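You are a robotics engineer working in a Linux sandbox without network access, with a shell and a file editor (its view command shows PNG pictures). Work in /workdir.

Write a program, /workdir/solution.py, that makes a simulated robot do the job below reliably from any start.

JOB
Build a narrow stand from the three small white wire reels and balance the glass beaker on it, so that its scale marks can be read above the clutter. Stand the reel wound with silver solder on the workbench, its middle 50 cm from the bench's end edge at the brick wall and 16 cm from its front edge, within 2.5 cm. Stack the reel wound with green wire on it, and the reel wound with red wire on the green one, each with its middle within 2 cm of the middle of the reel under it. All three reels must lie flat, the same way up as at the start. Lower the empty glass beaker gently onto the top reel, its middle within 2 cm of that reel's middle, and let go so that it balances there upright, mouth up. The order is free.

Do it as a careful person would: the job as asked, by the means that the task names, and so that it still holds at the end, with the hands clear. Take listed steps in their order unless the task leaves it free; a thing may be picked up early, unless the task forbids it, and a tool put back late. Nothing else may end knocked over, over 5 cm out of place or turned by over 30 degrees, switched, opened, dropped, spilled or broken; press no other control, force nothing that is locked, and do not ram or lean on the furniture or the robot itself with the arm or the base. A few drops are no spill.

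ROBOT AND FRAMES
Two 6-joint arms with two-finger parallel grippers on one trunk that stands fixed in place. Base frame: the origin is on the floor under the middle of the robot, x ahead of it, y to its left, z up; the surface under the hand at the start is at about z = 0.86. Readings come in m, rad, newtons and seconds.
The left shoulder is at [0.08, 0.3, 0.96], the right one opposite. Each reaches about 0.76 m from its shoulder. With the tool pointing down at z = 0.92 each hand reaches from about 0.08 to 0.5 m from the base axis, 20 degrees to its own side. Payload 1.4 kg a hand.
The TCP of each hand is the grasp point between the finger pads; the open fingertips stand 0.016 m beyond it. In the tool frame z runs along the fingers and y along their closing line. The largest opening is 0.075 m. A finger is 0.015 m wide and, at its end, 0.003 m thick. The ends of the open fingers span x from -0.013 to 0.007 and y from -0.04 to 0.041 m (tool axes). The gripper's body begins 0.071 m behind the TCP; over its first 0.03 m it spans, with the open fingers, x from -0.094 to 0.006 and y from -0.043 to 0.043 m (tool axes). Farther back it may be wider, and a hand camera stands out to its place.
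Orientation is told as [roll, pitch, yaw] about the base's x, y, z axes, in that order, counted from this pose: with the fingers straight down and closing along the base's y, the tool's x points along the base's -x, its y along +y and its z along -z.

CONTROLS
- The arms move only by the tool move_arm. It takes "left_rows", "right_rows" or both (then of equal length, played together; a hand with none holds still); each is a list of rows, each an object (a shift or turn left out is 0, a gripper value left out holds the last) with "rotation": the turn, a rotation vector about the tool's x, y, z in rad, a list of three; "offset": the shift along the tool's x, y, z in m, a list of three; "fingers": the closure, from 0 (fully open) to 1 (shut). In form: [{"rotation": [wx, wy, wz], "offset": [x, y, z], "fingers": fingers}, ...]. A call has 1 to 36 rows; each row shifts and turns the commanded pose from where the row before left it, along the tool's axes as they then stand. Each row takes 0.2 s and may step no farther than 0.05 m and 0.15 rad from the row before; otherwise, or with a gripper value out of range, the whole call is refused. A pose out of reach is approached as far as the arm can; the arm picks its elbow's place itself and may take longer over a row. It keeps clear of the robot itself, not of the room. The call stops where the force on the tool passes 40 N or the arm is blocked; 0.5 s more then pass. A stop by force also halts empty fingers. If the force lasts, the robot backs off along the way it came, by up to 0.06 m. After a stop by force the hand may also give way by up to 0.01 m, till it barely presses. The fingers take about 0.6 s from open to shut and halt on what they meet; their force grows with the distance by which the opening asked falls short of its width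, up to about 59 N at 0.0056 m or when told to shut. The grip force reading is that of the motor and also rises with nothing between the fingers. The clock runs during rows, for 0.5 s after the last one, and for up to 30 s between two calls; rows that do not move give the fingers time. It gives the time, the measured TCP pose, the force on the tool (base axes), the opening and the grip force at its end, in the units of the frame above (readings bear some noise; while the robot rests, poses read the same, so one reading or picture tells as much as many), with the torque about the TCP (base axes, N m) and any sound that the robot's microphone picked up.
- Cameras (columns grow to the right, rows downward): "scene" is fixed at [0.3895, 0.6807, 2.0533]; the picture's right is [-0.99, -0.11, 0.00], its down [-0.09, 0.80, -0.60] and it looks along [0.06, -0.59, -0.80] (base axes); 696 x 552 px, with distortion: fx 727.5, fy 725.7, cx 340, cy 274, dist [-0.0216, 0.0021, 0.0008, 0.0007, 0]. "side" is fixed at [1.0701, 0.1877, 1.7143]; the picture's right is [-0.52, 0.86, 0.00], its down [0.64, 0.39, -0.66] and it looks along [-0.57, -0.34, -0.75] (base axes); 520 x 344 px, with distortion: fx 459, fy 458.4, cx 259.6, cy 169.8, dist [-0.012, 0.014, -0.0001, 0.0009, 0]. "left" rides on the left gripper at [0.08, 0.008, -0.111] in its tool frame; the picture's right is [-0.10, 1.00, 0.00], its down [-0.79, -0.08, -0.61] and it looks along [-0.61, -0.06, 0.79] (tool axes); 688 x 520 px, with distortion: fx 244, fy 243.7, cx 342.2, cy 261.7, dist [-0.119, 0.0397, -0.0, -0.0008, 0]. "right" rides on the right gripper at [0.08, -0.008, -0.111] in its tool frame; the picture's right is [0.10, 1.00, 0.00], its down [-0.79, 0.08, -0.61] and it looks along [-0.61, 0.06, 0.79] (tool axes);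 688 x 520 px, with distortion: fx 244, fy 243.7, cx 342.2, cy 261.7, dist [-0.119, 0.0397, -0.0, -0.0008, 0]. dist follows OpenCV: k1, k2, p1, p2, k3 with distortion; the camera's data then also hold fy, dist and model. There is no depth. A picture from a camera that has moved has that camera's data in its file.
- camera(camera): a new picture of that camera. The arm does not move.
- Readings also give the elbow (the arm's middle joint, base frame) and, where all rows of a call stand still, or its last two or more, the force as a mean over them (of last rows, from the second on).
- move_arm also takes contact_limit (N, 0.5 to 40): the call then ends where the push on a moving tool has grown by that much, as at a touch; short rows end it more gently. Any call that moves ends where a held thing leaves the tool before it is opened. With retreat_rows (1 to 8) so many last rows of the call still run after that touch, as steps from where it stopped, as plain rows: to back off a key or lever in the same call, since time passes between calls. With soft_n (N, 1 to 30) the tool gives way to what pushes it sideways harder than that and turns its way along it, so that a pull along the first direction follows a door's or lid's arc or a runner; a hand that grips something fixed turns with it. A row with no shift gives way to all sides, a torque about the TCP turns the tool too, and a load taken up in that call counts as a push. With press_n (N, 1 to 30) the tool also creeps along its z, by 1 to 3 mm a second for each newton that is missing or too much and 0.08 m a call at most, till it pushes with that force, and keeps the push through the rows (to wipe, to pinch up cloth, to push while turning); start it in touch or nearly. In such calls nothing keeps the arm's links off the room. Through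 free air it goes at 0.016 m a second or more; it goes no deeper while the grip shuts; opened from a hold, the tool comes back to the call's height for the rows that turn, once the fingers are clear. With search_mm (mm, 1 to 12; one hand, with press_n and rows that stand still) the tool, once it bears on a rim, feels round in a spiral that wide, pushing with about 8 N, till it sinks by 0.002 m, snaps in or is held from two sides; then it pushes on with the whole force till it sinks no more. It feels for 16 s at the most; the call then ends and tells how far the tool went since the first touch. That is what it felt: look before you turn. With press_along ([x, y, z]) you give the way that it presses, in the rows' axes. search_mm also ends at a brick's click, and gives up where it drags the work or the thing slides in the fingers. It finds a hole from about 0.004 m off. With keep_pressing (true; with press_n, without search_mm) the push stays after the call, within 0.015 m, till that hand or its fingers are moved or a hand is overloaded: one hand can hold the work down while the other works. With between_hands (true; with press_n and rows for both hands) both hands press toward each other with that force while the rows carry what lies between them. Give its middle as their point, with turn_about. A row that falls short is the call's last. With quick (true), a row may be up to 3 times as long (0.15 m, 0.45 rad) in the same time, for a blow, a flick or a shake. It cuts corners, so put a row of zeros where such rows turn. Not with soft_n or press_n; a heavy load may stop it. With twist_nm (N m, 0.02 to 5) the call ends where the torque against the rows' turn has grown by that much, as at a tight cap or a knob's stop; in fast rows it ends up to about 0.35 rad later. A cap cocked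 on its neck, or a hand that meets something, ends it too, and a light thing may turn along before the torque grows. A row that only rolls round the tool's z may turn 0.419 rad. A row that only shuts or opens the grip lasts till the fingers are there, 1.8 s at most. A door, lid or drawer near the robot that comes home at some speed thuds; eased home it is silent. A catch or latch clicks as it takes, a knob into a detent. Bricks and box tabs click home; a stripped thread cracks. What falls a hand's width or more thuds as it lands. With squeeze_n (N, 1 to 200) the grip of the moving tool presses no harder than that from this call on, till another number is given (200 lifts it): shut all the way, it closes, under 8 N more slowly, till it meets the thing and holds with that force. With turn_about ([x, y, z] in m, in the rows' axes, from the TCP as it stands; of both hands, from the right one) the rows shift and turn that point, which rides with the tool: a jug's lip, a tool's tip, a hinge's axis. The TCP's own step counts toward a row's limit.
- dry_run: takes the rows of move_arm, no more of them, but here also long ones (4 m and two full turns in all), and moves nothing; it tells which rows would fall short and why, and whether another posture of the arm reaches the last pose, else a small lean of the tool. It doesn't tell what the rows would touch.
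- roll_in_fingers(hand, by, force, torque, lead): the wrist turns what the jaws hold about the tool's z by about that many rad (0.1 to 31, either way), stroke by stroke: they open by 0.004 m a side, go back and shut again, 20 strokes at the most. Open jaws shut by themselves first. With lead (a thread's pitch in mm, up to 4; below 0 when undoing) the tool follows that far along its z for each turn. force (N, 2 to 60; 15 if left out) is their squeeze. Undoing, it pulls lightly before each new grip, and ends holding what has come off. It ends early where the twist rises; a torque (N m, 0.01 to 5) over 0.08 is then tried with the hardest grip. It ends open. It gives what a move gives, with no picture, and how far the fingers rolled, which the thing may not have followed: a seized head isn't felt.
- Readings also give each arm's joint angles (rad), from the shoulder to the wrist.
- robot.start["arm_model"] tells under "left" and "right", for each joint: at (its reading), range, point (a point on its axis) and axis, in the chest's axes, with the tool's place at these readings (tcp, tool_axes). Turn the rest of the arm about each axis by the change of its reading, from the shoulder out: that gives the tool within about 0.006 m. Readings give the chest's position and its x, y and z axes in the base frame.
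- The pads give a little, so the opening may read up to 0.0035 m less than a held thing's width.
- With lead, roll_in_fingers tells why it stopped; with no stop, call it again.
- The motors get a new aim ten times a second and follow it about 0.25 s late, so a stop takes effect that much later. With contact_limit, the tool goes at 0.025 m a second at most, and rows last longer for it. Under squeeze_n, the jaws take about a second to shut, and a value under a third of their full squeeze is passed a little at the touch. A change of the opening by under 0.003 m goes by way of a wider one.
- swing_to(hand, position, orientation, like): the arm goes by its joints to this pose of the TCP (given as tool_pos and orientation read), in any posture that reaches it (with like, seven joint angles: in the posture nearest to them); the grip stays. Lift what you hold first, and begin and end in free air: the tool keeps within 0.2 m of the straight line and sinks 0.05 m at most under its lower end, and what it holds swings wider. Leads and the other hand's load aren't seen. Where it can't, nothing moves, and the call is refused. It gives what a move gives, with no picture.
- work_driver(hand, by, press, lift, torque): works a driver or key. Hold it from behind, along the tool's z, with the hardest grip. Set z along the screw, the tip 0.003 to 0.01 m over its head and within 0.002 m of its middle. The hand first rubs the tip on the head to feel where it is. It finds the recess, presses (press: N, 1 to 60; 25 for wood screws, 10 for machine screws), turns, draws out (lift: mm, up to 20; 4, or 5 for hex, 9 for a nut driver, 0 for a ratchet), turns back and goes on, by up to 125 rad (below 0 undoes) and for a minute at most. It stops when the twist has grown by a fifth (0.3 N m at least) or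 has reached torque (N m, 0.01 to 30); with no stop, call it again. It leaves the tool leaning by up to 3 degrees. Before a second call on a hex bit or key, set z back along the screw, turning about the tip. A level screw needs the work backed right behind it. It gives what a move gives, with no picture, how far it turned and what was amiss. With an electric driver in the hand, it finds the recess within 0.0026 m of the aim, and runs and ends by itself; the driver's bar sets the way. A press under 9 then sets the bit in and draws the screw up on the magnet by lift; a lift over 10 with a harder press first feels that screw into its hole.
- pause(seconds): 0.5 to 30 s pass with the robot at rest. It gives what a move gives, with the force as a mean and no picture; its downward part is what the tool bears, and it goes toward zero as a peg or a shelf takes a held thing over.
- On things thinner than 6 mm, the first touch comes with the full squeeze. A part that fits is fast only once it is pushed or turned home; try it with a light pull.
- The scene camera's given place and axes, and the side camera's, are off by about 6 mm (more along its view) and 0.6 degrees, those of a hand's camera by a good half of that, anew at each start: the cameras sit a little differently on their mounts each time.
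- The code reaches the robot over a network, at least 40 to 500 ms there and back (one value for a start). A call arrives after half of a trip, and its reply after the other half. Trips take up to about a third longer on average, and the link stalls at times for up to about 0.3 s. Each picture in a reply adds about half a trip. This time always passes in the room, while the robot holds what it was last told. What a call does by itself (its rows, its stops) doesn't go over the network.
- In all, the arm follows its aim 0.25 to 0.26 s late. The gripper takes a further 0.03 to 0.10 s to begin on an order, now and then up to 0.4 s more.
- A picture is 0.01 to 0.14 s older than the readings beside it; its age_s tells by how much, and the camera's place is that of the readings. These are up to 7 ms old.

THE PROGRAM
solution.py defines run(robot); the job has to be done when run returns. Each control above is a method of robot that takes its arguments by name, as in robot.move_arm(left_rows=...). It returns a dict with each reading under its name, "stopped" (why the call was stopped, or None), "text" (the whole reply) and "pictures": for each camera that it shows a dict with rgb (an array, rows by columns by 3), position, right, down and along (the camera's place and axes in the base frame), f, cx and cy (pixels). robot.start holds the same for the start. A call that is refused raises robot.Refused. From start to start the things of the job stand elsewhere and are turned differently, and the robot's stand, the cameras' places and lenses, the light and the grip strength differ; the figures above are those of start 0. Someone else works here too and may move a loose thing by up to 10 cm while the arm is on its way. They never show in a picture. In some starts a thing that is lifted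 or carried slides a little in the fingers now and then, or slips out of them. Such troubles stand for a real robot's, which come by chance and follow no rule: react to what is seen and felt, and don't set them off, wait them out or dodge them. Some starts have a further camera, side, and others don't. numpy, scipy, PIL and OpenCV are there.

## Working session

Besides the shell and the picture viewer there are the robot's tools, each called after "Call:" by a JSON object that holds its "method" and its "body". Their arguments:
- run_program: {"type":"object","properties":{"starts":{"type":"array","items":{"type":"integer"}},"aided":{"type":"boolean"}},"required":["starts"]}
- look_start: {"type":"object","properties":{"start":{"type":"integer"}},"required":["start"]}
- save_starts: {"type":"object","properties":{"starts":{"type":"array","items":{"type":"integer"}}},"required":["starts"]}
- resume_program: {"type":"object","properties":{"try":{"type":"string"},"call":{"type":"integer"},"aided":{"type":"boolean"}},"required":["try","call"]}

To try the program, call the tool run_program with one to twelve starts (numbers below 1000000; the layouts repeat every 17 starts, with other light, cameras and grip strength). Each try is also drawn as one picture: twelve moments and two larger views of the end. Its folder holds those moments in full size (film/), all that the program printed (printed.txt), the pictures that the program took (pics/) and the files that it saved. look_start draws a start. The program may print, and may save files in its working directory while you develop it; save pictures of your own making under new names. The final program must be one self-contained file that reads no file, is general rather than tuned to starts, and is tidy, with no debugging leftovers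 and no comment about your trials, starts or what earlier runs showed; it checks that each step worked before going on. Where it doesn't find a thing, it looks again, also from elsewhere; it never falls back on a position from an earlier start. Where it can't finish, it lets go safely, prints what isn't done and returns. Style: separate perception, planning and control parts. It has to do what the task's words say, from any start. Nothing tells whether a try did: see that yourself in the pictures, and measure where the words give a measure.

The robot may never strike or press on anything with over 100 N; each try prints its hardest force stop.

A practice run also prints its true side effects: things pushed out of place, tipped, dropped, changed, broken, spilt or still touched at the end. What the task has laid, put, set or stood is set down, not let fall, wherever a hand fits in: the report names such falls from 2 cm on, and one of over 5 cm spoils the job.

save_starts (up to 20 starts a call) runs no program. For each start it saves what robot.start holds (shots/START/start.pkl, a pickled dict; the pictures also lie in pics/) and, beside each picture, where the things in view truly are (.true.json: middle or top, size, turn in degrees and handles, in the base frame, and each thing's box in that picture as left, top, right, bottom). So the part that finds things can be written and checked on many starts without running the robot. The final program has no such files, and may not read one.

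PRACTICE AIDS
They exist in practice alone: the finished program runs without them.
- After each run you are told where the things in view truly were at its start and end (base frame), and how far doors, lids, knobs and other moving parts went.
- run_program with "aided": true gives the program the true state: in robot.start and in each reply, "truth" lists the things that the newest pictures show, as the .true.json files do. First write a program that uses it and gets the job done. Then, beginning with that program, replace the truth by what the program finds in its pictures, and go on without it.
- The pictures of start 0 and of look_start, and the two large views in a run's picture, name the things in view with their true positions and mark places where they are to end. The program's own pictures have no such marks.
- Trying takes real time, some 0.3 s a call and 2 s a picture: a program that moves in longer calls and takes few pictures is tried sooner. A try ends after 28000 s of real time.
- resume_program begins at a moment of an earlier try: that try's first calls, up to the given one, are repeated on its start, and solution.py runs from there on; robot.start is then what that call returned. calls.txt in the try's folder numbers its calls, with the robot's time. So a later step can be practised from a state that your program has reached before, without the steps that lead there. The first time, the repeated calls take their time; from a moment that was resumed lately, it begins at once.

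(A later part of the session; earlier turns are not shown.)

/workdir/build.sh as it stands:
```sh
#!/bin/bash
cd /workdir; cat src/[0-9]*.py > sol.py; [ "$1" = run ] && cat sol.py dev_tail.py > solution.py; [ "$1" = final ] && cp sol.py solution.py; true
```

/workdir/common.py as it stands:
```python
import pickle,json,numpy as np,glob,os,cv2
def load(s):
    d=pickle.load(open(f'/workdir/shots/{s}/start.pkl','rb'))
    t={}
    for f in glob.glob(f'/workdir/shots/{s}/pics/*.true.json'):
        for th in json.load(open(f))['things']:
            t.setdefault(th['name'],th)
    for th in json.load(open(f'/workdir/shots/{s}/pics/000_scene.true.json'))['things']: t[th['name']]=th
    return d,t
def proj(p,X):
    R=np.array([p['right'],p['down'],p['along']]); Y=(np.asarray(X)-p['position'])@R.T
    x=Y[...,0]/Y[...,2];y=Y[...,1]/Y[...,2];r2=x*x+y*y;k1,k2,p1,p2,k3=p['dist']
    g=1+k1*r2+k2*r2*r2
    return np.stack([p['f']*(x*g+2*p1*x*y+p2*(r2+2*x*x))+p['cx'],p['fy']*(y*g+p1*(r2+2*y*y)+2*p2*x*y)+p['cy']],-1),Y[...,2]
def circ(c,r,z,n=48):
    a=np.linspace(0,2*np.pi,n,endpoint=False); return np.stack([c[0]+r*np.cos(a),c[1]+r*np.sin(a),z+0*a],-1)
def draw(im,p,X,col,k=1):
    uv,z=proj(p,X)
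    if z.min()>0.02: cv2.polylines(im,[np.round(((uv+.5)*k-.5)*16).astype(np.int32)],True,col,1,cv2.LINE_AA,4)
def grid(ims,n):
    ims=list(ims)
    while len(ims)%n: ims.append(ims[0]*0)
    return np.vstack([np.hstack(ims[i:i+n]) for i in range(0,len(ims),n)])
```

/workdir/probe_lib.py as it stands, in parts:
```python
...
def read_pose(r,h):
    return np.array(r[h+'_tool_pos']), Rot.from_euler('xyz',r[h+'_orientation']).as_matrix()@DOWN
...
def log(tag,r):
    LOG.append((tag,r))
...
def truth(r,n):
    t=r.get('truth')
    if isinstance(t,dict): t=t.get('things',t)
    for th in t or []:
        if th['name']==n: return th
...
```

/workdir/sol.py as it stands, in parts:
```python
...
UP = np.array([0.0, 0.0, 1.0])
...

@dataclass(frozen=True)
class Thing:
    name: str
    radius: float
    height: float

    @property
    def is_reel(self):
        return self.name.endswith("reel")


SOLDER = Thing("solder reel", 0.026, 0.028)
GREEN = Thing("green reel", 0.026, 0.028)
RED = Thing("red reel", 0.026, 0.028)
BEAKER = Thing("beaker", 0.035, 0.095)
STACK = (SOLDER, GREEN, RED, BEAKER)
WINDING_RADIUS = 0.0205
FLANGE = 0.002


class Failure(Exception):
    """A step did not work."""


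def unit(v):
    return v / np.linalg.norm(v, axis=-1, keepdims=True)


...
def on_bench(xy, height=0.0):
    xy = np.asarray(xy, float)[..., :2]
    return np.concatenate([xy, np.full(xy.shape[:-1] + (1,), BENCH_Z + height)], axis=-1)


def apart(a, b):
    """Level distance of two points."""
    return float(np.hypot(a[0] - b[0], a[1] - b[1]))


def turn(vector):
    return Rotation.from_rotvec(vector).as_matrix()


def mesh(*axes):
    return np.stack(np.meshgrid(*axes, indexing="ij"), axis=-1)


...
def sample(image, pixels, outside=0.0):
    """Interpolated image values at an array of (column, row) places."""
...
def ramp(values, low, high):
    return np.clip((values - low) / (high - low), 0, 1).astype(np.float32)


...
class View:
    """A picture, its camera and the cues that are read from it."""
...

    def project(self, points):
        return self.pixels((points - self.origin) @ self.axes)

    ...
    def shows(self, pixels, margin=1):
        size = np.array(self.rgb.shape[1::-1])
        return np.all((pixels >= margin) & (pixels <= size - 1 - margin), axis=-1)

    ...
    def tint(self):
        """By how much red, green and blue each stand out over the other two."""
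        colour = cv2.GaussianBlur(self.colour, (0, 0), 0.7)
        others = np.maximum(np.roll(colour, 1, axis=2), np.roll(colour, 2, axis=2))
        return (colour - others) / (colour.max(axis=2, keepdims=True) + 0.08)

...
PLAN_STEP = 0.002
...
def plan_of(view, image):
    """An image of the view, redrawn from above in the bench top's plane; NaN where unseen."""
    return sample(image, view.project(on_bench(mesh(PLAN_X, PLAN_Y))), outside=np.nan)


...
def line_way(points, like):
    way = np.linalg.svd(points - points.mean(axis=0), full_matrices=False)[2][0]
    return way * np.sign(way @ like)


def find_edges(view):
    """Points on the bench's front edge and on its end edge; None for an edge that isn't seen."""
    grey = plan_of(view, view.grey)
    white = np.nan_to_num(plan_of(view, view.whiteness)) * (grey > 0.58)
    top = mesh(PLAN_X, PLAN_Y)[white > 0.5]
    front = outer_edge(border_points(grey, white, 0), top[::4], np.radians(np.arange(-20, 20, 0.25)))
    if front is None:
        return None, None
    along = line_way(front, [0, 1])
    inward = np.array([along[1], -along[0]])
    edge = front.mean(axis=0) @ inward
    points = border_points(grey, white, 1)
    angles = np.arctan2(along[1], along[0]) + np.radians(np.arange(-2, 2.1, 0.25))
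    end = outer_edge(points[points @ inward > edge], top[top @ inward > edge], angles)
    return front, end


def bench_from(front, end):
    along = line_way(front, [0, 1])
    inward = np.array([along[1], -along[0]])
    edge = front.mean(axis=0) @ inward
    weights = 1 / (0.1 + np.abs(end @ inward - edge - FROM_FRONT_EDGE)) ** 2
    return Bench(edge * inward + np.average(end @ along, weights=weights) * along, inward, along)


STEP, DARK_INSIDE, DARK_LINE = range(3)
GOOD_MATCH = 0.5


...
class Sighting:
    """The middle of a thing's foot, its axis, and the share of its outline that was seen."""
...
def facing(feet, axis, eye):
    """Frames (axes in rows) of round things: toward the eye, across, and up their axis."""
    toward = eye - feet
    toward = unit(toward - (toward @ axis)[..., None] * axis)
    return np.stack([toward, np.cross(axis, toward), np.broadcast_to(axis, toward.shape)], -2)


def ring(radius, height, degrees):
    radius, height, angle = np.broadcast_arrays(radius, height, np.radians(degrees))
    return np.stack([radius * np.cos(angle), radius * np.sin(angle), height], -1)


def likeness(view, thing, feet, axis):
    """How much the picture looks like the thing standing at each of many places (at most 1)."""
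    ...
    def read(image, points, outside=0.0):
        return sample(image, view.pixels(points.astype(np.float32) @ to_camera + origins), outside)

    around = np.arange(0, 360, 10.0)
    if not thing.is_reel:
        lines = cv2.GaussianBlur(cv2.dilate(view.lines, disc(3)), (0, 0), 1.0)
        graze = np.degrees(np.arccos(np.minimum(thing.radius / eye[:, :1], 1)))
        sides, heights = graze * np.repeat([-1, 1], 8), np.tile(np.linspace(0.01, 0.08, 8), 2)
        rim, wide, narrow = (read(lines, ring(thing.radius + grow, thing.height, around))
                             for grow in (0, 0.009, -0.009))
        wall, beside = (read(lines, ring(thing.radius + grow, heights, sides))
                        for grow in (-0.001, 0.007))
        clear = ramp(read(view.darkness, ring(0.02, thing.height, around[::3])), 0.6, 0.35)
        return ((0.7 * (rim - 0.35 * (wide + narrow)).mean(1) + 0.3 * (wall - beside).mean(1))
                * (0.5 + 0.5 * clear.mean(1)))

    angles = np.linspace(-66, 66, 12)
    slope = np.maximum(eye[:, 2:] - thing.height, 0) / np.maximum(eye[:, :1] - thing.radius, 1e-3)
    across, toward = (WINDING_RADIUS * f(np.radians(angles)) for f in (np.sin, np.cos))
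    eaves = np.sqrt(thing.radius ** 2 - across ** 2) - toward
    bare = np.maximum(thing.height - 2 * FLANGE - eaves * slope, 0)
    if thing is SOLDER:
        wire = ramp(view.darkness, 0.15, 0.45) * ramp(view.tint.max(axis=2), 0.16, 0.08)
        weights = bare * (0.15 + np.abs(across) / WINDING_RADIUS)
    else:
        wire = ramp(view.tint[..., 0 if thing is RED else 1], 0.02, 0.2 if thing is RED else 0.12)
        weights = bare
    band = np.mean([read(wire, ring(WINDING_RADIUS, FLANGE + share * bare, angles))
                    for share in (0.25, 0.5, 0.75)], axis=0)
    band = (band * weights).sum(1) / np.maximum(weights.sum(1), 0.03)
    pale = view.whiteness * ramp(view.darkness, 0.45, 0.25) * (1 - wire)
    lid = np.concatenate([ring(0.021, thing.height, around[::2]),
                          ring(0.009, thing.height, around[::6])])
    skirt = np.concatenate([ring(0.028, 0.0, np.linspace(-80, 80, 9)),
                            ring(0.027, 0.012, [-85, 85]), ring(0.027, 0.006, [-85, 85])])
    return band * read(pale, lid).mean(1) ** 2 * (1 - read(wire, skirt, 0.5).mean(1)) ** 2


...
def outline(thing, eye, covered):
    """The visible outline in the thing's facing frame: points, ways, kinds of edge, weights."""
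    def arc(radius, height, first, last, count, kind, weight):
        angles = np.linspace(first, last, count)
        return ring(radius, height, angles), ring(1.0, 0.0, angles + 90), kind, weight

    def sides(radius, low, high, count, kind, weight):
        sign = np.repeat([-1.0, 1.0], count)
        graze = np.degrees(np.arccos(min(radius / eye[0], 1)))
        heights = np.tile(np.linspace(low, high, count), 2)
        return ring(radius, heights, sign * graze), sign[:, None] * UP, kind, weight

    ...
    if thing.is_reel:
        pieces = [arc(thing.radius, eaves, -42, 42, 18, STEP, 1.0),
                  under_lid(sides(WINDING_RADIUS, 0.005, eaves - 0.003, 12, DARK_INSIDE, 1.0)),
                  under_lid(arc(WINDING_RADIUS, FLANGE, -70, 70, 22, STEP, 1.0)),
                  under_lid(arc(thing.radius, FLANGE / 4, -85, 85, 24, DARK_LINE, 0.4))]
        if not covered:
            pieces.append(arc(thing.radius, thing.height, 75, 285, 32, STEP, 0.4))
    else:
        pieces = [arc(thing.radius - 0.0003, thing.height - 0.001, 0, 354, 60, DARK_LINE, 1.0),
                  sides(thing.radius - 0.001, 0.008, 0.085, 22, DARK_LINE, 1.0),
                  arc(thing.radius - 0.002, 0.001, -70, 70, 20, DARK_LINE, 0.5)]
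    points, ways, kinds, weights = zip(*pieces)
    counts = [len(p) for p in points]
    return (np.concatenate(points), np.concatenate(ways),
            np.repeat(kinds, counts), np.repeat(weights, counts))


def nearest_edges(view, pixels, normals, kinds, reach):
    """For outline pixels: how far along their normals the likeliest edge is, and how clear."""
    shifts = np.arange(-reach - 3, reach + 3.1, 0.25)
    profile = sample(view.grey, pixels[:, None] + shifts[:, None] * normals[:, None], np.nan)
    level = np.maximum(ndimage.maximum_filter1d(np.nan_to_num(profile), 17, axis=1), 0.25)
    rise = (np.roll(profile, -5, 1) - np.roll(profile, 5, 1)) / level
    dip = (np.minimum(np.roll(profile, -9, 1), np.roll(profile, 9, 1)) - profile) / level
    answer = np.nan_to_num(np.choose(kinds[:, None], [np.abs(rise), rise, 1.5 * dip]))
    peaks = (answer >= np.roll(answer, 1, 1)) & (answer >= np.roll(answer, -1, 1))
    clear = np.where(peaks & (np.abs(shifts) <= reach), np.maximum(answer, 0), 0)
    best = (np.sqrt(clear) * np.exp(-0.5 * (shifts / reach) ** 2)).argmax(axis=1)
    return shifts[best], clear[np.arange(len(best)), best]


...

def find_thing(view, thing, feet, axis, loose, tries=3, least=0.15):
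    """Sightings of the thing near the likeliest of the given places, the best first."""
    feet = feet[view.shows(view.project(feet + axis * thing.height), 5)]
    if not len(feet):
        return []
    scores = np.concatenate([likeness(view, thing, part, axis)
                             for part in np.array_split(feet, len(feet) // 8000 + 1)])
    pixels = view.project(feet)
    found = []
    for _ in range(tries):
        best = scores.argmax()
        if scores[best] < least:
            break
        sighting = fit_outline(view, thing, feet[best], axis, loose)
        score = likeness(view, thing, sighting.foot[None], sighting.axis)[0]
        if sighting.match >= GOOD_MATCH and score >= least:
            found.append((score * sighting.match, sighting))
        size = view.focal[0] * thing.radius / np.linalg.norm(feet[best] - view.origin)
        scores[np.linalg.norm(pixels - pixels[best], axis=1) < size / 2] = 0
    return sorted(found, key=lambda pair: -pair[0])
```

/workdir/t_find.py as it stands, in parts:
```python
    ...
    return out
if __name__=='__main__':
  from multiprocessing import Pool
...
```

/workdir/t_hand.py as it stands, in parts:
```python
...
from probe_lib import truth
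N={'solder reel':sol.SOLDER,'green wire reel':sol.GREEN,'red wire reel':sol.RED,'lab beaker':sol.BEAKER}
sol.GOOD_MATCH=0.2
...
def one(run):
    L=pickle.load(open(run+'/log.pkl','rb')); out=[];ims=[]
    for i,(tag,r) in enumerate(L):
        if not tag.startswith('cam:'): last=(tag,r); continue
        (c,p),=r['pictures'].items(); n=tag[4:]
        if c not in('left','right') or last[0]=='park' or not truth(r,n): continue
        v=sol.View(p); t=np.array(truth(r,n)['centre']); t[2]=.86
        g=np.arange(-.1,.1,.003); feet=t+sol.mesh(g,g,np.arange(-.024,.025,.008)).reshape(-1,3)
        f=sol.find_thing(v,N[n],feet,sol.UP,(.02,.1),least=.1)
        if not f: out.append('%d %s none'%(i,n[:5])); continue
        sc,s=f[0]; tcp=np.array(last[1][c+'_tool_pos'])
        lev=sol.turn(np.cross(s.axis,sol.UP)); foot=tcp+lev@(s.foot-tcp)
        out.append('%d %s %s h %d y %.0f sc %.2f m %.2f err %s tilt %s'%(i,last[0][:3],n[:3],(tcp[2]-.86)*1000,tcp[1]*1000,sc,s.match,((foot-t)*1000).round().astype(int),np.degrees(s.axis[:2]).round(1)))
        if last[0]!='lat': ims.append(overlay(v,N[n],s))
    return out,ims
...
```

View /workdir/pics/a.png

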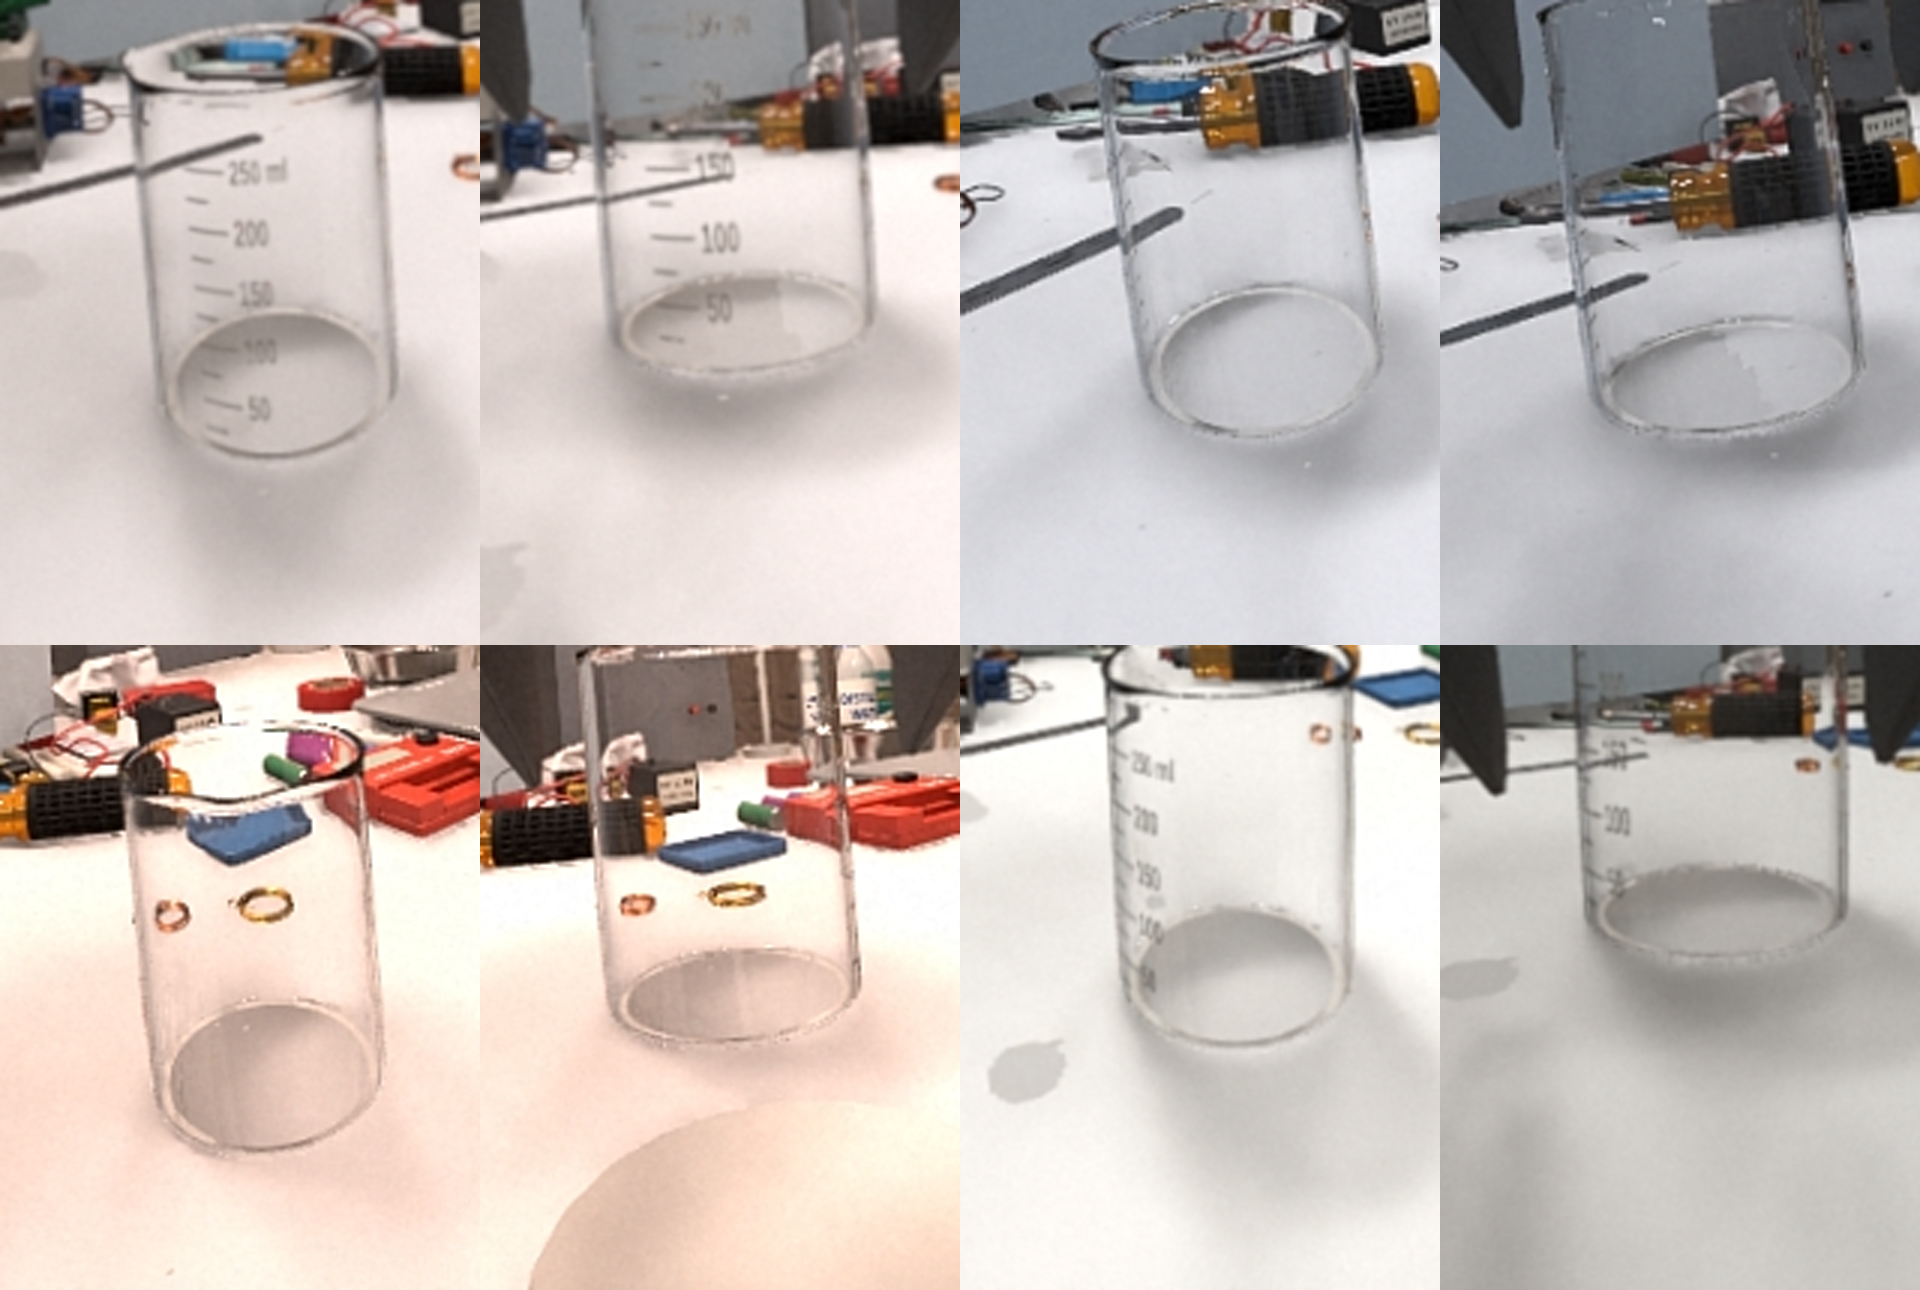

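```bash
cd /workdir; python3 - <<'E'
import re
p='src/00_head.py'; s=open(p).read()
a=s.index('@dataclass(frozen=True)'); b=s.index('class Failure')
s=s[:a]+'''@dataclass(frozen=True)
class Thing:
    name: str
    radius: float
    height: float
    winding: float = 0.0

    @property
    def is_reel(self):
        return self.winding > 0


SOLDER = Thing("solder reel", radius=0.026, height=0.028, winding=0.0185)
GREEN = Thing("green reel", radius=0.026, height=0.028, winding=0.0205)
RED = Thing("red reel", radius=0.026, height=0.028, winding=0.0205)
BEAKER = Thing("beaker", radius=0.035, height=0.095)
STACK = (SOLDER, GREEN, RED, BEAKER)
FLANGE = 0.002


'''+s[b:]
open(p,'w').write(s)
p='src/12_things.py'; s=open(p).read()
s=s.replace('WINDING_RADIUS','thing.winding')
a=s.index('        pieces = [arc(thing.radius - 0.0003'); b=s.index('    points, ways, kinds, weights = zip')
s=s[:a]+'''        steep = float(ramp((eye[2] - thing.height) / eye[0], 0.2, 0.7))
        pieces = [arc(B[0], B[1], 0, 354, 60, DARK_LINE, 0.3 + 0.7 * steep),
                  sides(thing.radius, 0.006, 0.045, 18, DARK_INSIDE, 1.0),
                  sides(thing.radius, 0.048, 0.085, 12, DARK_INSIDE, 0.5),
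                  arc(B[2], B[3], -70, 70, 20, DARK_LINE, 0.7),
                  arc(B[4], B[5], 70, 290, 28, DARK_INSIDE, 0.7)]
'''+s[b:]
s=s.replace('GOOD_MATCH = 0.5','GOOD_MATCH = 0.5\nB = [0.0347, 0.094, 0.033, 0.001, 0.0305, 0.0025]')
a=s.index('def nearest_edges'); b=s.index('def find_thing')
s=s[:a]+'''def nearest_edges(view, pixels, normals, kinds, reach, length):
    """For outline pixels: how far along their normals the likeliest edge is, and how clear."""
    shifts = np.arange(-reach - 3, reach + 3.1, 0.25)
    lines = pixels[:, None] + shifts[:, None] * normals[:, None]
    sideways = (normals[:, ::-1] * [-1, 1])[:, None]
    profile = np.mean([sample(view.grey, lines + k * length * sideways, np.nan)
                       for k in (-1, -0.5, 0, 0.5, 1)], axis=0)
    level = np.maximum(ndimage.maximum_filter1d(np.nan_to_num(profile), 17, axis=1), 0.35)
    rise = (np.roll(profile, -5, 1) - np.roll(profile, 5, 1)) / level
    dip = (np.minimum(np.roll(profile, -9, 1), np.roll(profile, 9, 1)) - profile) / level
    answer = np.nan_to_num(np.choose(kinds[:, None], [np.abs(rise), rise, 1.5 * dip]))
    peaks = (answer >= np.roll(answer, 1, 1)) & (answer >= np.roll(answer, -1, 1))
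    clear = np.where(peaks & (np.abs(shifts) <= reach), np.maximum(answer, 0), 0)
    best = (np.sqrt(clear) * np.exp(-0.5 * (shifts / reach) ** 2)).argmax(axis=1)
    return shifts[best], clear[np.arange(len(best)), best]


def snap_outline(view, thing, foot, axis, loose, covered, change):
    """Draw the thing's outline onto the picture's edges, from a first change of its pose."""
    tilts = facing(foot, axis, view.origin)[:2]
    stiffness = np.array([0.05, 0.05, loose[0], loose[1], loose[1]]) ** -2.0

    def pose(change):
        return foot + change[:3], unit(axis + change[3:] @ tilts)

    def drawn(change, points):
        place, upward = pose(change)
        return view.project(place + points @ facing(place, upward, view.origin))

    size = view.focal[0] * thing.radius / np.linalg.norm(foot - view.origin)
    for share in (0.16, 0.12, 0.09, 0.06, 0.04, 0.04):
        place, upward = pose(change)
        eye = facing(place, upward, view.origin) @ (view.origin - place)
        points, ways, kinds, weights = outline(thing, eye, covered)
        pixels = drawn(change, points)
        normals = unit(drawn(change, points + 1e-4 * ways) - pixels + 1e-9)[:, ::-1] * [-1, 1]
        shifts, clear = nearest_edges(view, pixels, normals, kinds, max(share * size, 2), size / 20)
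        seen = ramp(clear / weights ** 2, 0.02, 0.2) if thing.is_reel else ramp(clear, 0.015, 0.06)
        slopes = np.stack([((drawn(change + step, points) - pixels) * normals).sum(1) / 1e-5
                           for step in np.eye(5) * 1e-5], axis=1)
        gaps = shifts
        for slack in (share * size, 1.0, 0.7, 0.7):
            trusted = slopes.T * weights * seen / (1 + (gaps / slack) ** 2)
            step = np.linalg.solve(trusted @ slopes + np.diag(stiffness),
                                   trusted @ shifts - stiffness * change)
            gaps = shifts - slopes @ step
        change = change + step
    weights = weights * np.where(view.shows(pixels, 4), 1, 0.3)
    match = np.average(seen * ramp(np.abs(gaps), 1.2 + size / 40, 0.4), weights=weights)
    return Sighting(*pose(change), float(match))


def fit_outline(view, thing, foot, axis, loose, covered=False):
    """The best fit of the thing's outline near a pose.

    `loose` tells how far the height (m) and the axis (rad) may be off what is given.
    """
    ray = foot - view.origin
    shifts = [np.zeros(3), *(0.004 * view.axes.T[:2]), *(-0.004 * view.axes.T[:2])]
    if loose[0] > 0.002:
        shifts += [share * ray for share in (-0.14, -0.07, 0.07, 0.14)]
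    return max((snap_outline(view, thing, foot, axis, loose, covered, np.append(shift, [0, 0]))
                for shift in shifts), key=lambda sighting: sighting.match)


'''+s[b:]
open(p,'w').write(s)
E
./build.sh; cat > t_cal.py <<'E'
from common import *
import sol,dataclasses
from probe_lib import truth
from t_hand import N
D={n:[] for n in N}
for s in (2,3,7,9,13):
    L=pickle.load(open(f'runs/005_start{s}/log.pkl','rb'))
    for i in (15,17,19,25,27,29,58,60,64,66,68,70,72):
        tag,r=L[i]; n=tag[4:]; (c,p),=r['pictures'].items()
        if not truth(r,n): continue
        v=sol.View(p); t=np.array(truth(r,n)['centre']); t[2]=.86
        g=np.arange(-.04,.04,.003); feet=t+sol.mesh(g,g,np.arange(-.024,.025,.008)).reshape(-1,3)
        f=sol.find_thing(v,N[n],feet,sol.UP,(.02,.1),least=.1)
        if f: D[n].append((v,f[0][1]))
        else: print('none',s,i,n)
def M(n,th): return np.mean([sol.snap_outline(v,th,s.foot,s.axis,(.02,.1),False,np.zeros(5)).match for v,s in D[n]])
for n in list(N)[:3]:
    print(n,len(D[n]),[(w,round(float(M(n,dataclasses.replace(N[n],winding=w/1000))),3)) for w in (17.5,18,18.5,19,19.5,20,20.5,21)])
for f in (.001,.0015,.002,.0025): sol.FLANGE=f; print(f,[round(M(n,N[n]),3) for n in list(N)[:3]])
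n='lab beaker'
for it in range(2):
  for k in range(6):
    b=sol.B[k]; sc=[]
    ds=np.array([-2,-1,-.5,0,.5,1,2])*1e-3
    for d in ds: sol.B[k]=b+d; sc.append(M(n,N[n]))
    sol.B[k]=b+ds[np.argmax(sc)]; print(k,np.round(sc,3),round(sol.B[k],4))
E
export OMP_NUM_THREADS=1 OPENBLAS_NUM_THREADS=1; time python3 t_cal.py
```

```text
solder reel 15 [(17.5, 0.641), (18, 0.652), (18.5, 0.671), (19, 0.679), (19.5, 0.722), (20, 0.796), (20.5, 0.835), (21, 0.826)]
green wire reel 15 [(17.5, 0.616), (18, 0.633), (18.5, 0.674), (19, 0.7), (19.5, 0.774), (20, 0.869), (20.5, 0.924), (21, 0.919)]
red wire reel 10 [(17.5, 0.598), (18, 0.625), (18.5, 0.648), (19, 0.689), (19.5, 0.74), (20, 0.822), (20.5, 0.876), (21, 0.874)]
0.001 [np.float64(0.674), np.float64(0.851), np.float64(0.82)]
0.0015 [np.float64(0.669), np.float64(0.909), np.float64(0.862)]
0.002 [np.float64(0.671), np.float64(0.924), np.float64(0.876)]
0.0025 [np.float64(0.653), np.float64(0.908), np.float64(0.862)]
0 [0.65  0.658 0.665 0.67  0.675 0.676 0.669] 0.0357
1 [0.659 0.666 0.673 0.676 0.678 0.679 0.682] 0.096
2 [0.674 0.676 0.679 0.682 0.681 0.676 0.658] 0.033
3 [0.659 0.672 0.678 0.682 0.684 0.687 0.692] 0.003
4 [0.708 0.713 0.702 0.692 0.675 0.666 0.657] 0.0295
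5 [0.705 0.709 0.712 0.713 0.708 0.711 0.701] 0.0025
0 [0.694 0.709 0.712 0.713 0.715 0.709 0.696] 0.0362
1 [0.693 0.703 0.706 0.715 0.716 0.717 0.71 ] 0.097
2 [0.685 0.7   0.71  0.717 0.717 0.712 0.699] 0.0335
3 [0.696 0.707 0.712 0.717 0.72  0.72  0.712] 0.0035
4 [0.686 0.709 0.719 0.72  0.711 0.698 0.668] 0.0295
5 [0.707 0.712 0.718 0.72  0.718 0.714 0.708] 0.0025
real	1m20.081s
user	1m18.021s
sys	0m1.847s
```

```bash
cd /workdir; python3 - <<'E'
p='src/00_head.py'; s=open(p).read()
a=s.index('@dataclass(frozen=True)'); b=s.index('class Failure')
s=s[:a]+'''@dataclass(frozen=True)
class Thing:
    name: str
    radius: float
    height: float
    is_reel: bool = True


SOLDER = Thing("solder reel", radius=0.026, height=0.028)
GREEN = Thing("green reel", radius=0.026, height=0.028)
RED = Thing("red reel", radius=0.026, height=0.028)
BEAKER = Thing("beaker", radius=0.034, height=0.095, is_reel=False)
STACK = (SOLDER, GREEN, RED, BEAKER)
WINDING_RADIUS = 0.0207
FLANGE = 0.002


'''+s[b:]
open(p,'w').write(s)
p='src/12_things.py'; s=open(p).read()
s=s.replace('thing.winding','WINDING_RADIUS').replace('\nB = [0.0347, 0.094, 0.033, 0.001, 0.0305, 0.0025]','')
s=s.replace('arc(B[0], B[1], 0, 354, 60, DARK_LINE, 0.3 + 0.7 * steep)','arc(thing.radius + 0.001, 0.094, 0, 354, 60, DARK_LINE, 0.3 + 0.7 * steep)').replace('B[2], B[3]','thing.radius - 0.0015, 0.003').replace('B[4], B[5]','thing.radius - 0.0054, 0.0025')
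s=s.replace('for grow in (0, 0.009, -0.009))','for grow in (0.001, 0.010, -0.008))').replace('for grow in (-0.001, 0.007))','for grow in (0.0, 0.008))')
open(p,'w').write(s)
E
./build.sh; cat > t_tip.py <<'E'
from common import *
import sol
from probe_lib import read_pose
from scipy import ndimage
np.set_printoptions(suppress=True,precision=4)
for h in ('left','right'):
  T=[];M=[];ims=[]
  for s in sorted(int(x) for x in os.listdir('shots')):
    d,t=load(s)
    if t['workbench right end']['top'][0]>.6 or abs(d[h+'_tool_pos'][0]-.4)>.02: continue
    v=sol.View(d['pictures'][h]); p,R=read_pose(d,h)
    M.append(np.r_[R.T@(v.origin-p),(R.T@v.axes).T.ravel()]); row=[]
    for sg in (-1,1):
        tip,root=v.project(p+np.array([[0,sg*.039,.016],[0,sg*.043,-.02]])@R.T)
        lab,_=ndimage.label(v.grey<.42); m=lab==lab[int(root[1]),int(root[0])]
        px=np.argwhere(m)[:,::-1]; px=px[np.linalg.norm(px-tip,axis=1)<30]
        a=px@sol.unit(tip-root); row+=list(px[a>a.max()-3].mean(0)) if len(px) else [np.nan]*2
        if np.linalg.norm(row[-2:]-tip)>24: row[-1]=np.nan
    if np.isfinite(row).all(): T.append(row)
  T=np.array(T); print(h,len(T),T.mean(0),T.std(0)); gap=np.hypot(T[:,0]-T[:,2],T[:,1]-T[:,3]); print('gap',gap.mean(),gap.std(), 'mid sd',((T[:,:2]+T[:,2:])/2).std(0))
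  print(np.mean(M,0),np.std(M,0).max())
  from scipy.optimize import least_squares
  f=lambda x:(v.project(p+np.array([[x[0],x[1]-.039,x[2]],[x[0],x[1]+.039,x[2]]])@R.T).ravel()-T.mean(0))
  r=least_squares(f,[0,0,.016]); print(r.x,r.fun)
  if h=='right':
    for uv in [(155,343),(505,345),(205,415),(455,410),(190,290),(470,310)]:
        print(uv,least_squares(lambda x:v.project(p+R@[.006,x[0],x[1]])-uv,[0,-.03]).x)
E
python3 t_tip.py
```

```text
left 37 [278.2612 239.5141 406.0205 228.4173] [4.1599 3.7709 4.2582 4.0128]
gap 128.24153200581898 4.01977296969143 mid sd [3.7028 3.8793]
[ 0.0805  0.0079 -0.111  -0.0976  0.9952  0.0002 -0.7869 -0.0771 -0.6122
 -0.6092 -0.06    0.7907] 0.0009340977143873109
[ 0.0035 -0.0002  0.0152] [-0.016  -0.1752  0.0131  0.1701]
right 28 [277.459  228.1854 404.3864 239.3141] [4.4983 3.5672 4.12   3.2477]
gap 127.41546683849585 3.1296526430454352 mid sd [4.0241 3.3953]
[ 0.0804 -0.0078 -0.1116  0.0973  0.9953  0.     -0.7871  0.077  -0.6119
 -0.609   0.0595  0.7909] 0.0011972901375392362
[ 0.0032 -0.0007  0.0158] [-0.0137  0.1761  0.0167 -0.1811]
(155, 343) [-0.0635 -0.0683]
(505, 345) [ 0.0632 -0.0607]
(205, 415) [-0.0379 -0.0885]
(455, 410) [ 0.0336 -0.0844]
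(190, 290) [-0.0636 -0.0428]
(470, 310) [ 0.0555 -0.0431]
```

```bash
cd /workdir; python3 - <<'E'
p='src/12_things.py'; s=open(p).read()
s=s.replace('GOOD_MATCH = 0.5','GOOD_MATCH = 0.45')
s=s.replace('''    return band * read(pale, lid).mean(1) ** 2 * (1 - read(wire, skirt, 0.5).mean(1)) ** 2
''','''    inner, outer = (read(view.grey, ring(thing.radius + grow, thing.height, around[::2]))
                    for grow in (-0.003, 0.003))
    rim = ramp(np.abs(inner - outer) / np.maximum(inner, 0.3), 0.01, 0.07).mean(1)
    return (np.sqrt(band) * (0.4 + 0.6 * rim) * read(pale, lid).mean(1) ** 3
            * (1 - read(wire, skirt, 0.5).mean(1)) ** 2)
''')
s=s.replace('ramp(view.darkness, 0.15, 0.45) * ramp(view.tint.max(axis=2), 0.16, 0.08)','ramp(view.darkness, 0.15, 0.45) * ramp(view.tint[..., 0], 0.16, 0.08)\n        wire *= ramp(view.tint[..., 1], 0.07, 0.02)')
a=s.index('def find_thing')
s=s[:a]+'''def find_thing(view, thing, feet, loose, tries=3):
    """Scored sightings of the thing upright near the likeliest of many places, the best first."""
    feet = feet[view.shows(view.project(feet + UP * thing.height), 5)]
    if not len(feet):
        return []
    scores = np.concatenate([likeness(view, thing, part, UP)
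                             for part in np.array_split(feet, len(feet) // 8000 + 1)])
    pixels = view.project(feet)
    least = 0.25 if thing.is_reel else 0.1
    found = []
    for _ in range(tries):
        best = scores.argmax()
        if scores[best] < least:
            break
        sighting = fit_outline(view, thing, feet[best], UP, loose)
        score = likeness(view, thing, sighting.foot[None], sighting.axis)[0]
        if sighting.match >= GOOD_MATCH and score >= least:
            found.append((score * sighting.match ** 2, sighting))
        size = view.focal[0] * thing.radius / np.linalg.norm(feet[best] - view.origin)
        scores[np.linalg.norm(pixels - pixels[best], axis=1) < size / 2] = 0
    return sorted(found, key=lambda pair: -pair[0])


def places_near(foot, spread, lifts=(0.0,)):
    steps = np.arange(-spread, spread + 1e-6, 0.003)
    places = mesh(steps, steps, np.array(lifts)).reshape(-1, 3)
    return foot + places[np.hypot(places[:, 0], places[:, 1]) <= spread]


FINGERTIPS = np.array([[0.0033, -0.0394, 0.0155], [0.0033, 0.0386, 0.0155]])
FINGER_MIDDLES = np.array([[0.0, -0.043, -0.02], [0.0, 0.043, -0.02]])


def find_fingertip(grey, tip, middle):
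    """The pixel of a dark finger's tip near where it should be; None unless it stands out."""
    pixels = mesh(np.arange(grey.shape[0]), np.arange(grey.shape[1]))[..., ::-1]
    labels = ndimage.label(grey < 0.42)[0]
    votes = np.bincount(labels[np.linalg.norm(pixels - middle, axis=-1) < 12], minlength=2)
    finger = pixels[(labels == votes[1:].argmax() + 1) & (np.linalg.norm(pixels - tip, axis=-1) < 40)]
    if not len(finger):
        return None
    ahead = finger @ unit(tip - middle)
    found = finger[ahead > ahead.max() - 3].mean(axis=0)
    around = grey[np.linalg.norm(pixels - found, axis=-1) < 10]
    pointed = 0.12 < np.mean(around < 0.42) and np.mean(around < 0.6) < 0.36
    return found if pointed and np.linalg.norm(found - tip) < 22 else None


def lens_shift(view, grey, position, rotation):
    """How far a hand's camera sits from its given place (tool axes), by the open fingertips."""
    def drawn(points):
        return view.project(position + points @ rotation.T)

    tips = [find_fingertip(grey, *pair) for pair in zip(drawn(FINGERTIPS), drawn(FINGER_MIDDLES))]
    if any(tip is None for tip in tips):
        return None
    fit = least_squares(lambda shift: (drawn(FINGERTIPS - shift) - tips).ravel(), np.zeros(3))
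    return fit.x if np.abs(fit.fun).max() < 2 else None


'''
open(p,'w').write(s)
p='src/11_bench.py'; s=open(p).read()
s=s.replace('''    white = np.nan_to_num(plan_of(view, view.whiteness)) * (grey > 0.58)
''','''    white = np.nan_to_num(plan_of(view, view.whiteness)) * (grey > 0.58)
    labels, count = ndimage.label((white > 0.5) & (np.hypot(*np.gradient(grey)) < 0.03))
    bright = ndimage.mean(grey > 0.85, labels, np.arange(count + 1)) > 0.1
    white *= ndimage.binary_dilation(bright[labels] & (labels > 0), iterations=4)
''')
open(p,'w').write(s)
p='src/10_view.py'; s=open(p).read()
s=s.replace('''    def project(self, points):''','''    def correct(self, shift, rotation):
        """Shift and turn the camera from where it was said to be."""
        self.origin, self.axes = self.origin + shift, rotation @ self.axes
        return self

    def project(self, points):''')
open(p,'w').write(s)
E
cat > src/13_fixed.py <<'E'
FIRM = (1e-4, 1e-3)
WORK_AREA = on_bench(mesh(np.arange(0.28, 0.82, 0.003), np.arange(-0.6, 0.46, 0.003))).reshape(-1, 3)


class FixedCamera:
    """A camera of the room, whose given pose is refined by things that the hands have found."""

    def __init__(self, robot, name):
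        self.robot, self.name = robot, name
        self.shift, self.rotation = np.zeros(3), np.eye(3)
        self.view = self.bench = None

    def refresh(self):
        picture = self.robot.camera(camera=self.name)["pictures"][self.name]
        self.view = View(picture).correct(self.shift, self.rotation)

    def candidates(self, thing):
        return find_thing(self.view, thing, WORK_AREA, FIRM, tries=4)

    def spot(self, thing, foot, spread):
        """Where this camera sees a thing that stands near the given place, or None."""
        found = find_thing(self.view, thing, places_near(foot, spread), FIRM, tries=2)
        return found[0][1].foot if found else None

    def register(self, feet):
        """Fit the camera's pose to the things' places and a square corner; find the bench."""
        front, end = find_edges(self.view)
        pairs = [(self.spot(thing, foot, 0.055), foot) for thing, foot in feet.items()]
        pairs = np.array([pair for pair in pairs if pair[0] is not None]).reshape(-1, 2, 3)

        def moved(change, points):
            rays = (points - self.view.origin) @ turn(change[3:]).T
            origin = self.view.origin + change[:3]
            return (origin + rays * ((points[:, 2:] - origin[2]) / rays[:, 2:]))[:, :2]

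        def misfit(change):
            errors = [change[:3] @ self.view.axes / [0.006, 0.006, 0.012], change[3:] / 0.0105,
                      np.arcsinh((moved(change, pairs[:, 0]) - pairs[:, 1, :2]).ravel() / 0.014) * 2]
            if end is not None:
                skew = (line_way(moved(change, on_bench(front)), [0, 1])
                        @ line_way(moved(change, on_bench(end)), [1, 0]))
                errors.append([skew / (0.001 + 0.0006 / np.ptp(end[:, 0]))])
            return np.concatenate(errors)

        change = least_squares(misfit, np.zeros(6), x_scale=0.01).x
        if end is not None:
            self.bench = bench_from(moved(change, on_bench(front)), moved(change, on_bench(end)))
        self.shift, self.rotation = self.shift + change[:3], turn(change[3:]) @ self.rotation
        self.view.correct(change[:3], turn(change[3:]))

    def clutter(self, feet):
        """Plan masks of what is not bare bench, the job's things aside, and of the blue vice."""
        grey = np.nan_to_num(plan_of(self.view, self.view.grey))
        around = cv2.morphologyEx(grey, cv2.MORPH_CLOSE, np.ones((111, 111), np.uint8))
        taken = (grey < 0.72 * around) | ~(plan_of(self.view, self.view.whiteness) > 0.5)
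        own = np.zeros(self.view.grey.shape, np.float32)
        for thing, foot in feet.items():
            hull = foot + ring(thing.radius + 0.014, [[0.0], [thing.height]], np.arange(0, 360, 20))
            pixels = self.view.project(hull.reshape(-1, 3)).astype(np.int32)
            cv2.fillConvexPoly(own, cv2.convexHull(pixels), 1.0)
        taken = ndimage.binary_opening(taken & ~(plan_of(self.view, own) > 0.5))
        blue = plan_of(self.view, np.ascontiguousarray(self.view.tint[..., 2])) > 0.17
        labels = ndimage.label(ndimage.binary_closing(ndimage.binary_opening(blue), iterations=4))[0]
        large = np.bincount(labels.ravel()) * PLAN_STEP ** 2 > 0.006
        return taken, large[labels] & (labels > 0)


E
./build.sh; cat > t_reg.py <<'E'
from common import *
import sol,time,sys
from t_find import N
def one(a):
    s,c=a; rng=np.random.default_rng(s)
    d,t=load(s); g=np.array(t['workbench right end']['top'])+[-.03,.17,0]
    cam=sol.FixedCamera(None,c); cam.view=sol.View(d['pictures'][c])
    true={th:sol.on_bench(t[n]['centre']) for th,n in N.items()}
    rank=[]
    for th in N:
        r=[sol.apart(x[1].foot,true[th])<.06 for x in cam.candidates(th)]; rank.append(r.index(True) if True in r else -1)
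    b=rng.normal(0,.004,(2,3))
    feet={th:true[th]+(b[k//2]+rng.normal(0,.003,3))*[1,1,0] for k,th in enumerate(N)}
    cam.register(feet)
    if cam.bench is None: print(s,c,'no bench'); return
    seen={th:cam.spot(th,true[th],.05) for th in N}
    if any(rank) or any(v is None for v in seen.values()): print(s,c,rank,[int(v is not None) for v in seen.values()],end=' | ')
    e=[seen[th]-true[th] for th in N if seen[th] is not None]
    ab=(cam.bench.goal-g)[:2]*1000
    a,b=cam.clutter(feet); im=np.dstack([~a*200+b*55,~a*200,~a*200]).astype(np.uint8); im[b]=(255,0,0)
    for f in list(feet.values())+[g]: cv2.circle(im,(int((f[1]+1)/.002),int((f[0]-.1)/.002)),13,(0,0,255),2)
    return np.r_[ab,ab-np.mean(e,0)[:2]*1000],cv2.resize(im[50:400,150:750][::-1,::-1],None,fx=.5,fy=.5,interpolation=cv2.INTER_AREA)
if __name__=='__main__':
  from multiprocessing import Pool
  np.set_printoptions(suppress=True,precision=1)
  for c in sys.argv[1:]:
    with Pool(2) as p: X=[x for x in p.map(one,[(s,c) for s in sorted(int(x) for x in os.listdir('shots'))]) if x]
    R=np.array([x[0] for x in X]); print('\n',c,len(R),R.mean(0),R.std(0),abs(R).max(0)); cv2.imwrite(f'pics/cl_{c}.png',grid([x[1] for x in X[:18]],6))
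E
export OMP_NUM_THREADS=1 OPENBLAS_NUM_THREADS=1; time python3 -u t_reg.py scene side
```

```text
13 scene [0, 0, 0, 0] [0, 1, 1, 1] | 5 scene [-1, 0, 0, 0] [0, 1, 1, 1] | 25 scene [0, 0, 0, -1] [1, 1, 1, 0] | 28 scene [-1, 0, 0, 0] [0, 1, 1, 1] | 21 scene [-1, 0, 0, 0] [1, 1, 1, 1] | 22 scene [-1, 0, 0, 0] [0, 1, 1, 1] | 30 scene [0, 0, 0, -1] [1, 1, 1, 0] | 23 scene [0, 0, -1, 0] [1, 1, 0, 1] | 32 scene [0, 0, 0, 0] [1, 1, 1, 0] | 1005 scene [0, 0, 0, -1] [1, 1, 1, 0] | 1010 scene [-1, 0, 0, 0] [0, 1, 1, 1] | 
 scene 57 [-0.   1.2  0.6  1.2] [2.7 6.6 1.  4.2] [ 6.7 15.7  3.2 12.4]
4 side [-1, 0, 0, 0] [0, 1, 1, 1] | 7 side [-1, 0, 0, 0] [1, 1, 1, 1] | 15 side [-1, 0, 0, 0] [0, 1, 1, 1] | 27 side [0, 0, -1, 0] [1, 1, 0, 1] | 20 side [-1, 0, 0, 0] [0, 1, 1, 1] | 30 side [-1, 0, 0, 0] [0, 1, 1, 1] | 23 side [-1, 0, 0, 0] [0, 1, 1, 1] | 32 side [-1, 0, 0, 0] [0, 1, 1, 1] | 34 side [-1, 0, 0, 0] [0, 1, 1, 1] | 1005 side [-1, -1, 0, 0] [0, 0, 1, 1] | 1001 side [0, 0, 0, 0] [0, 1, 1, 1] | 1002 side [-1, 0, 0, 0] [0, 1, 1, 1] | 1009 side [-1, 0, 0, 0] [0, 1, 1, 1] | 1011 side [-1, -1, 0, 0] [0, 0, 1, 1] | 1010 side [2, 0, 0, 0] [1, 1, 1, 1] | 1019 side [-1, 0, 0, -1] [0, 1, 1, 0] | 1013 side [-1, 0, 0, 0] [0, 1, 1, 1] | 1017 side [-1, 1, 0, 0] [0, 1, 1, 1] | 1018 side [-1, 0, 0, 0] [0, 1, 1, 1] | 
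 side 57 [-0.5 -0.6  0.1 -0.4] [3.1 4.2 1.2 3.3] [ 7.3 13.4  2.3  8.8]
real	5m18.759s
user	9m16.067s
sys	0m12.260s
```

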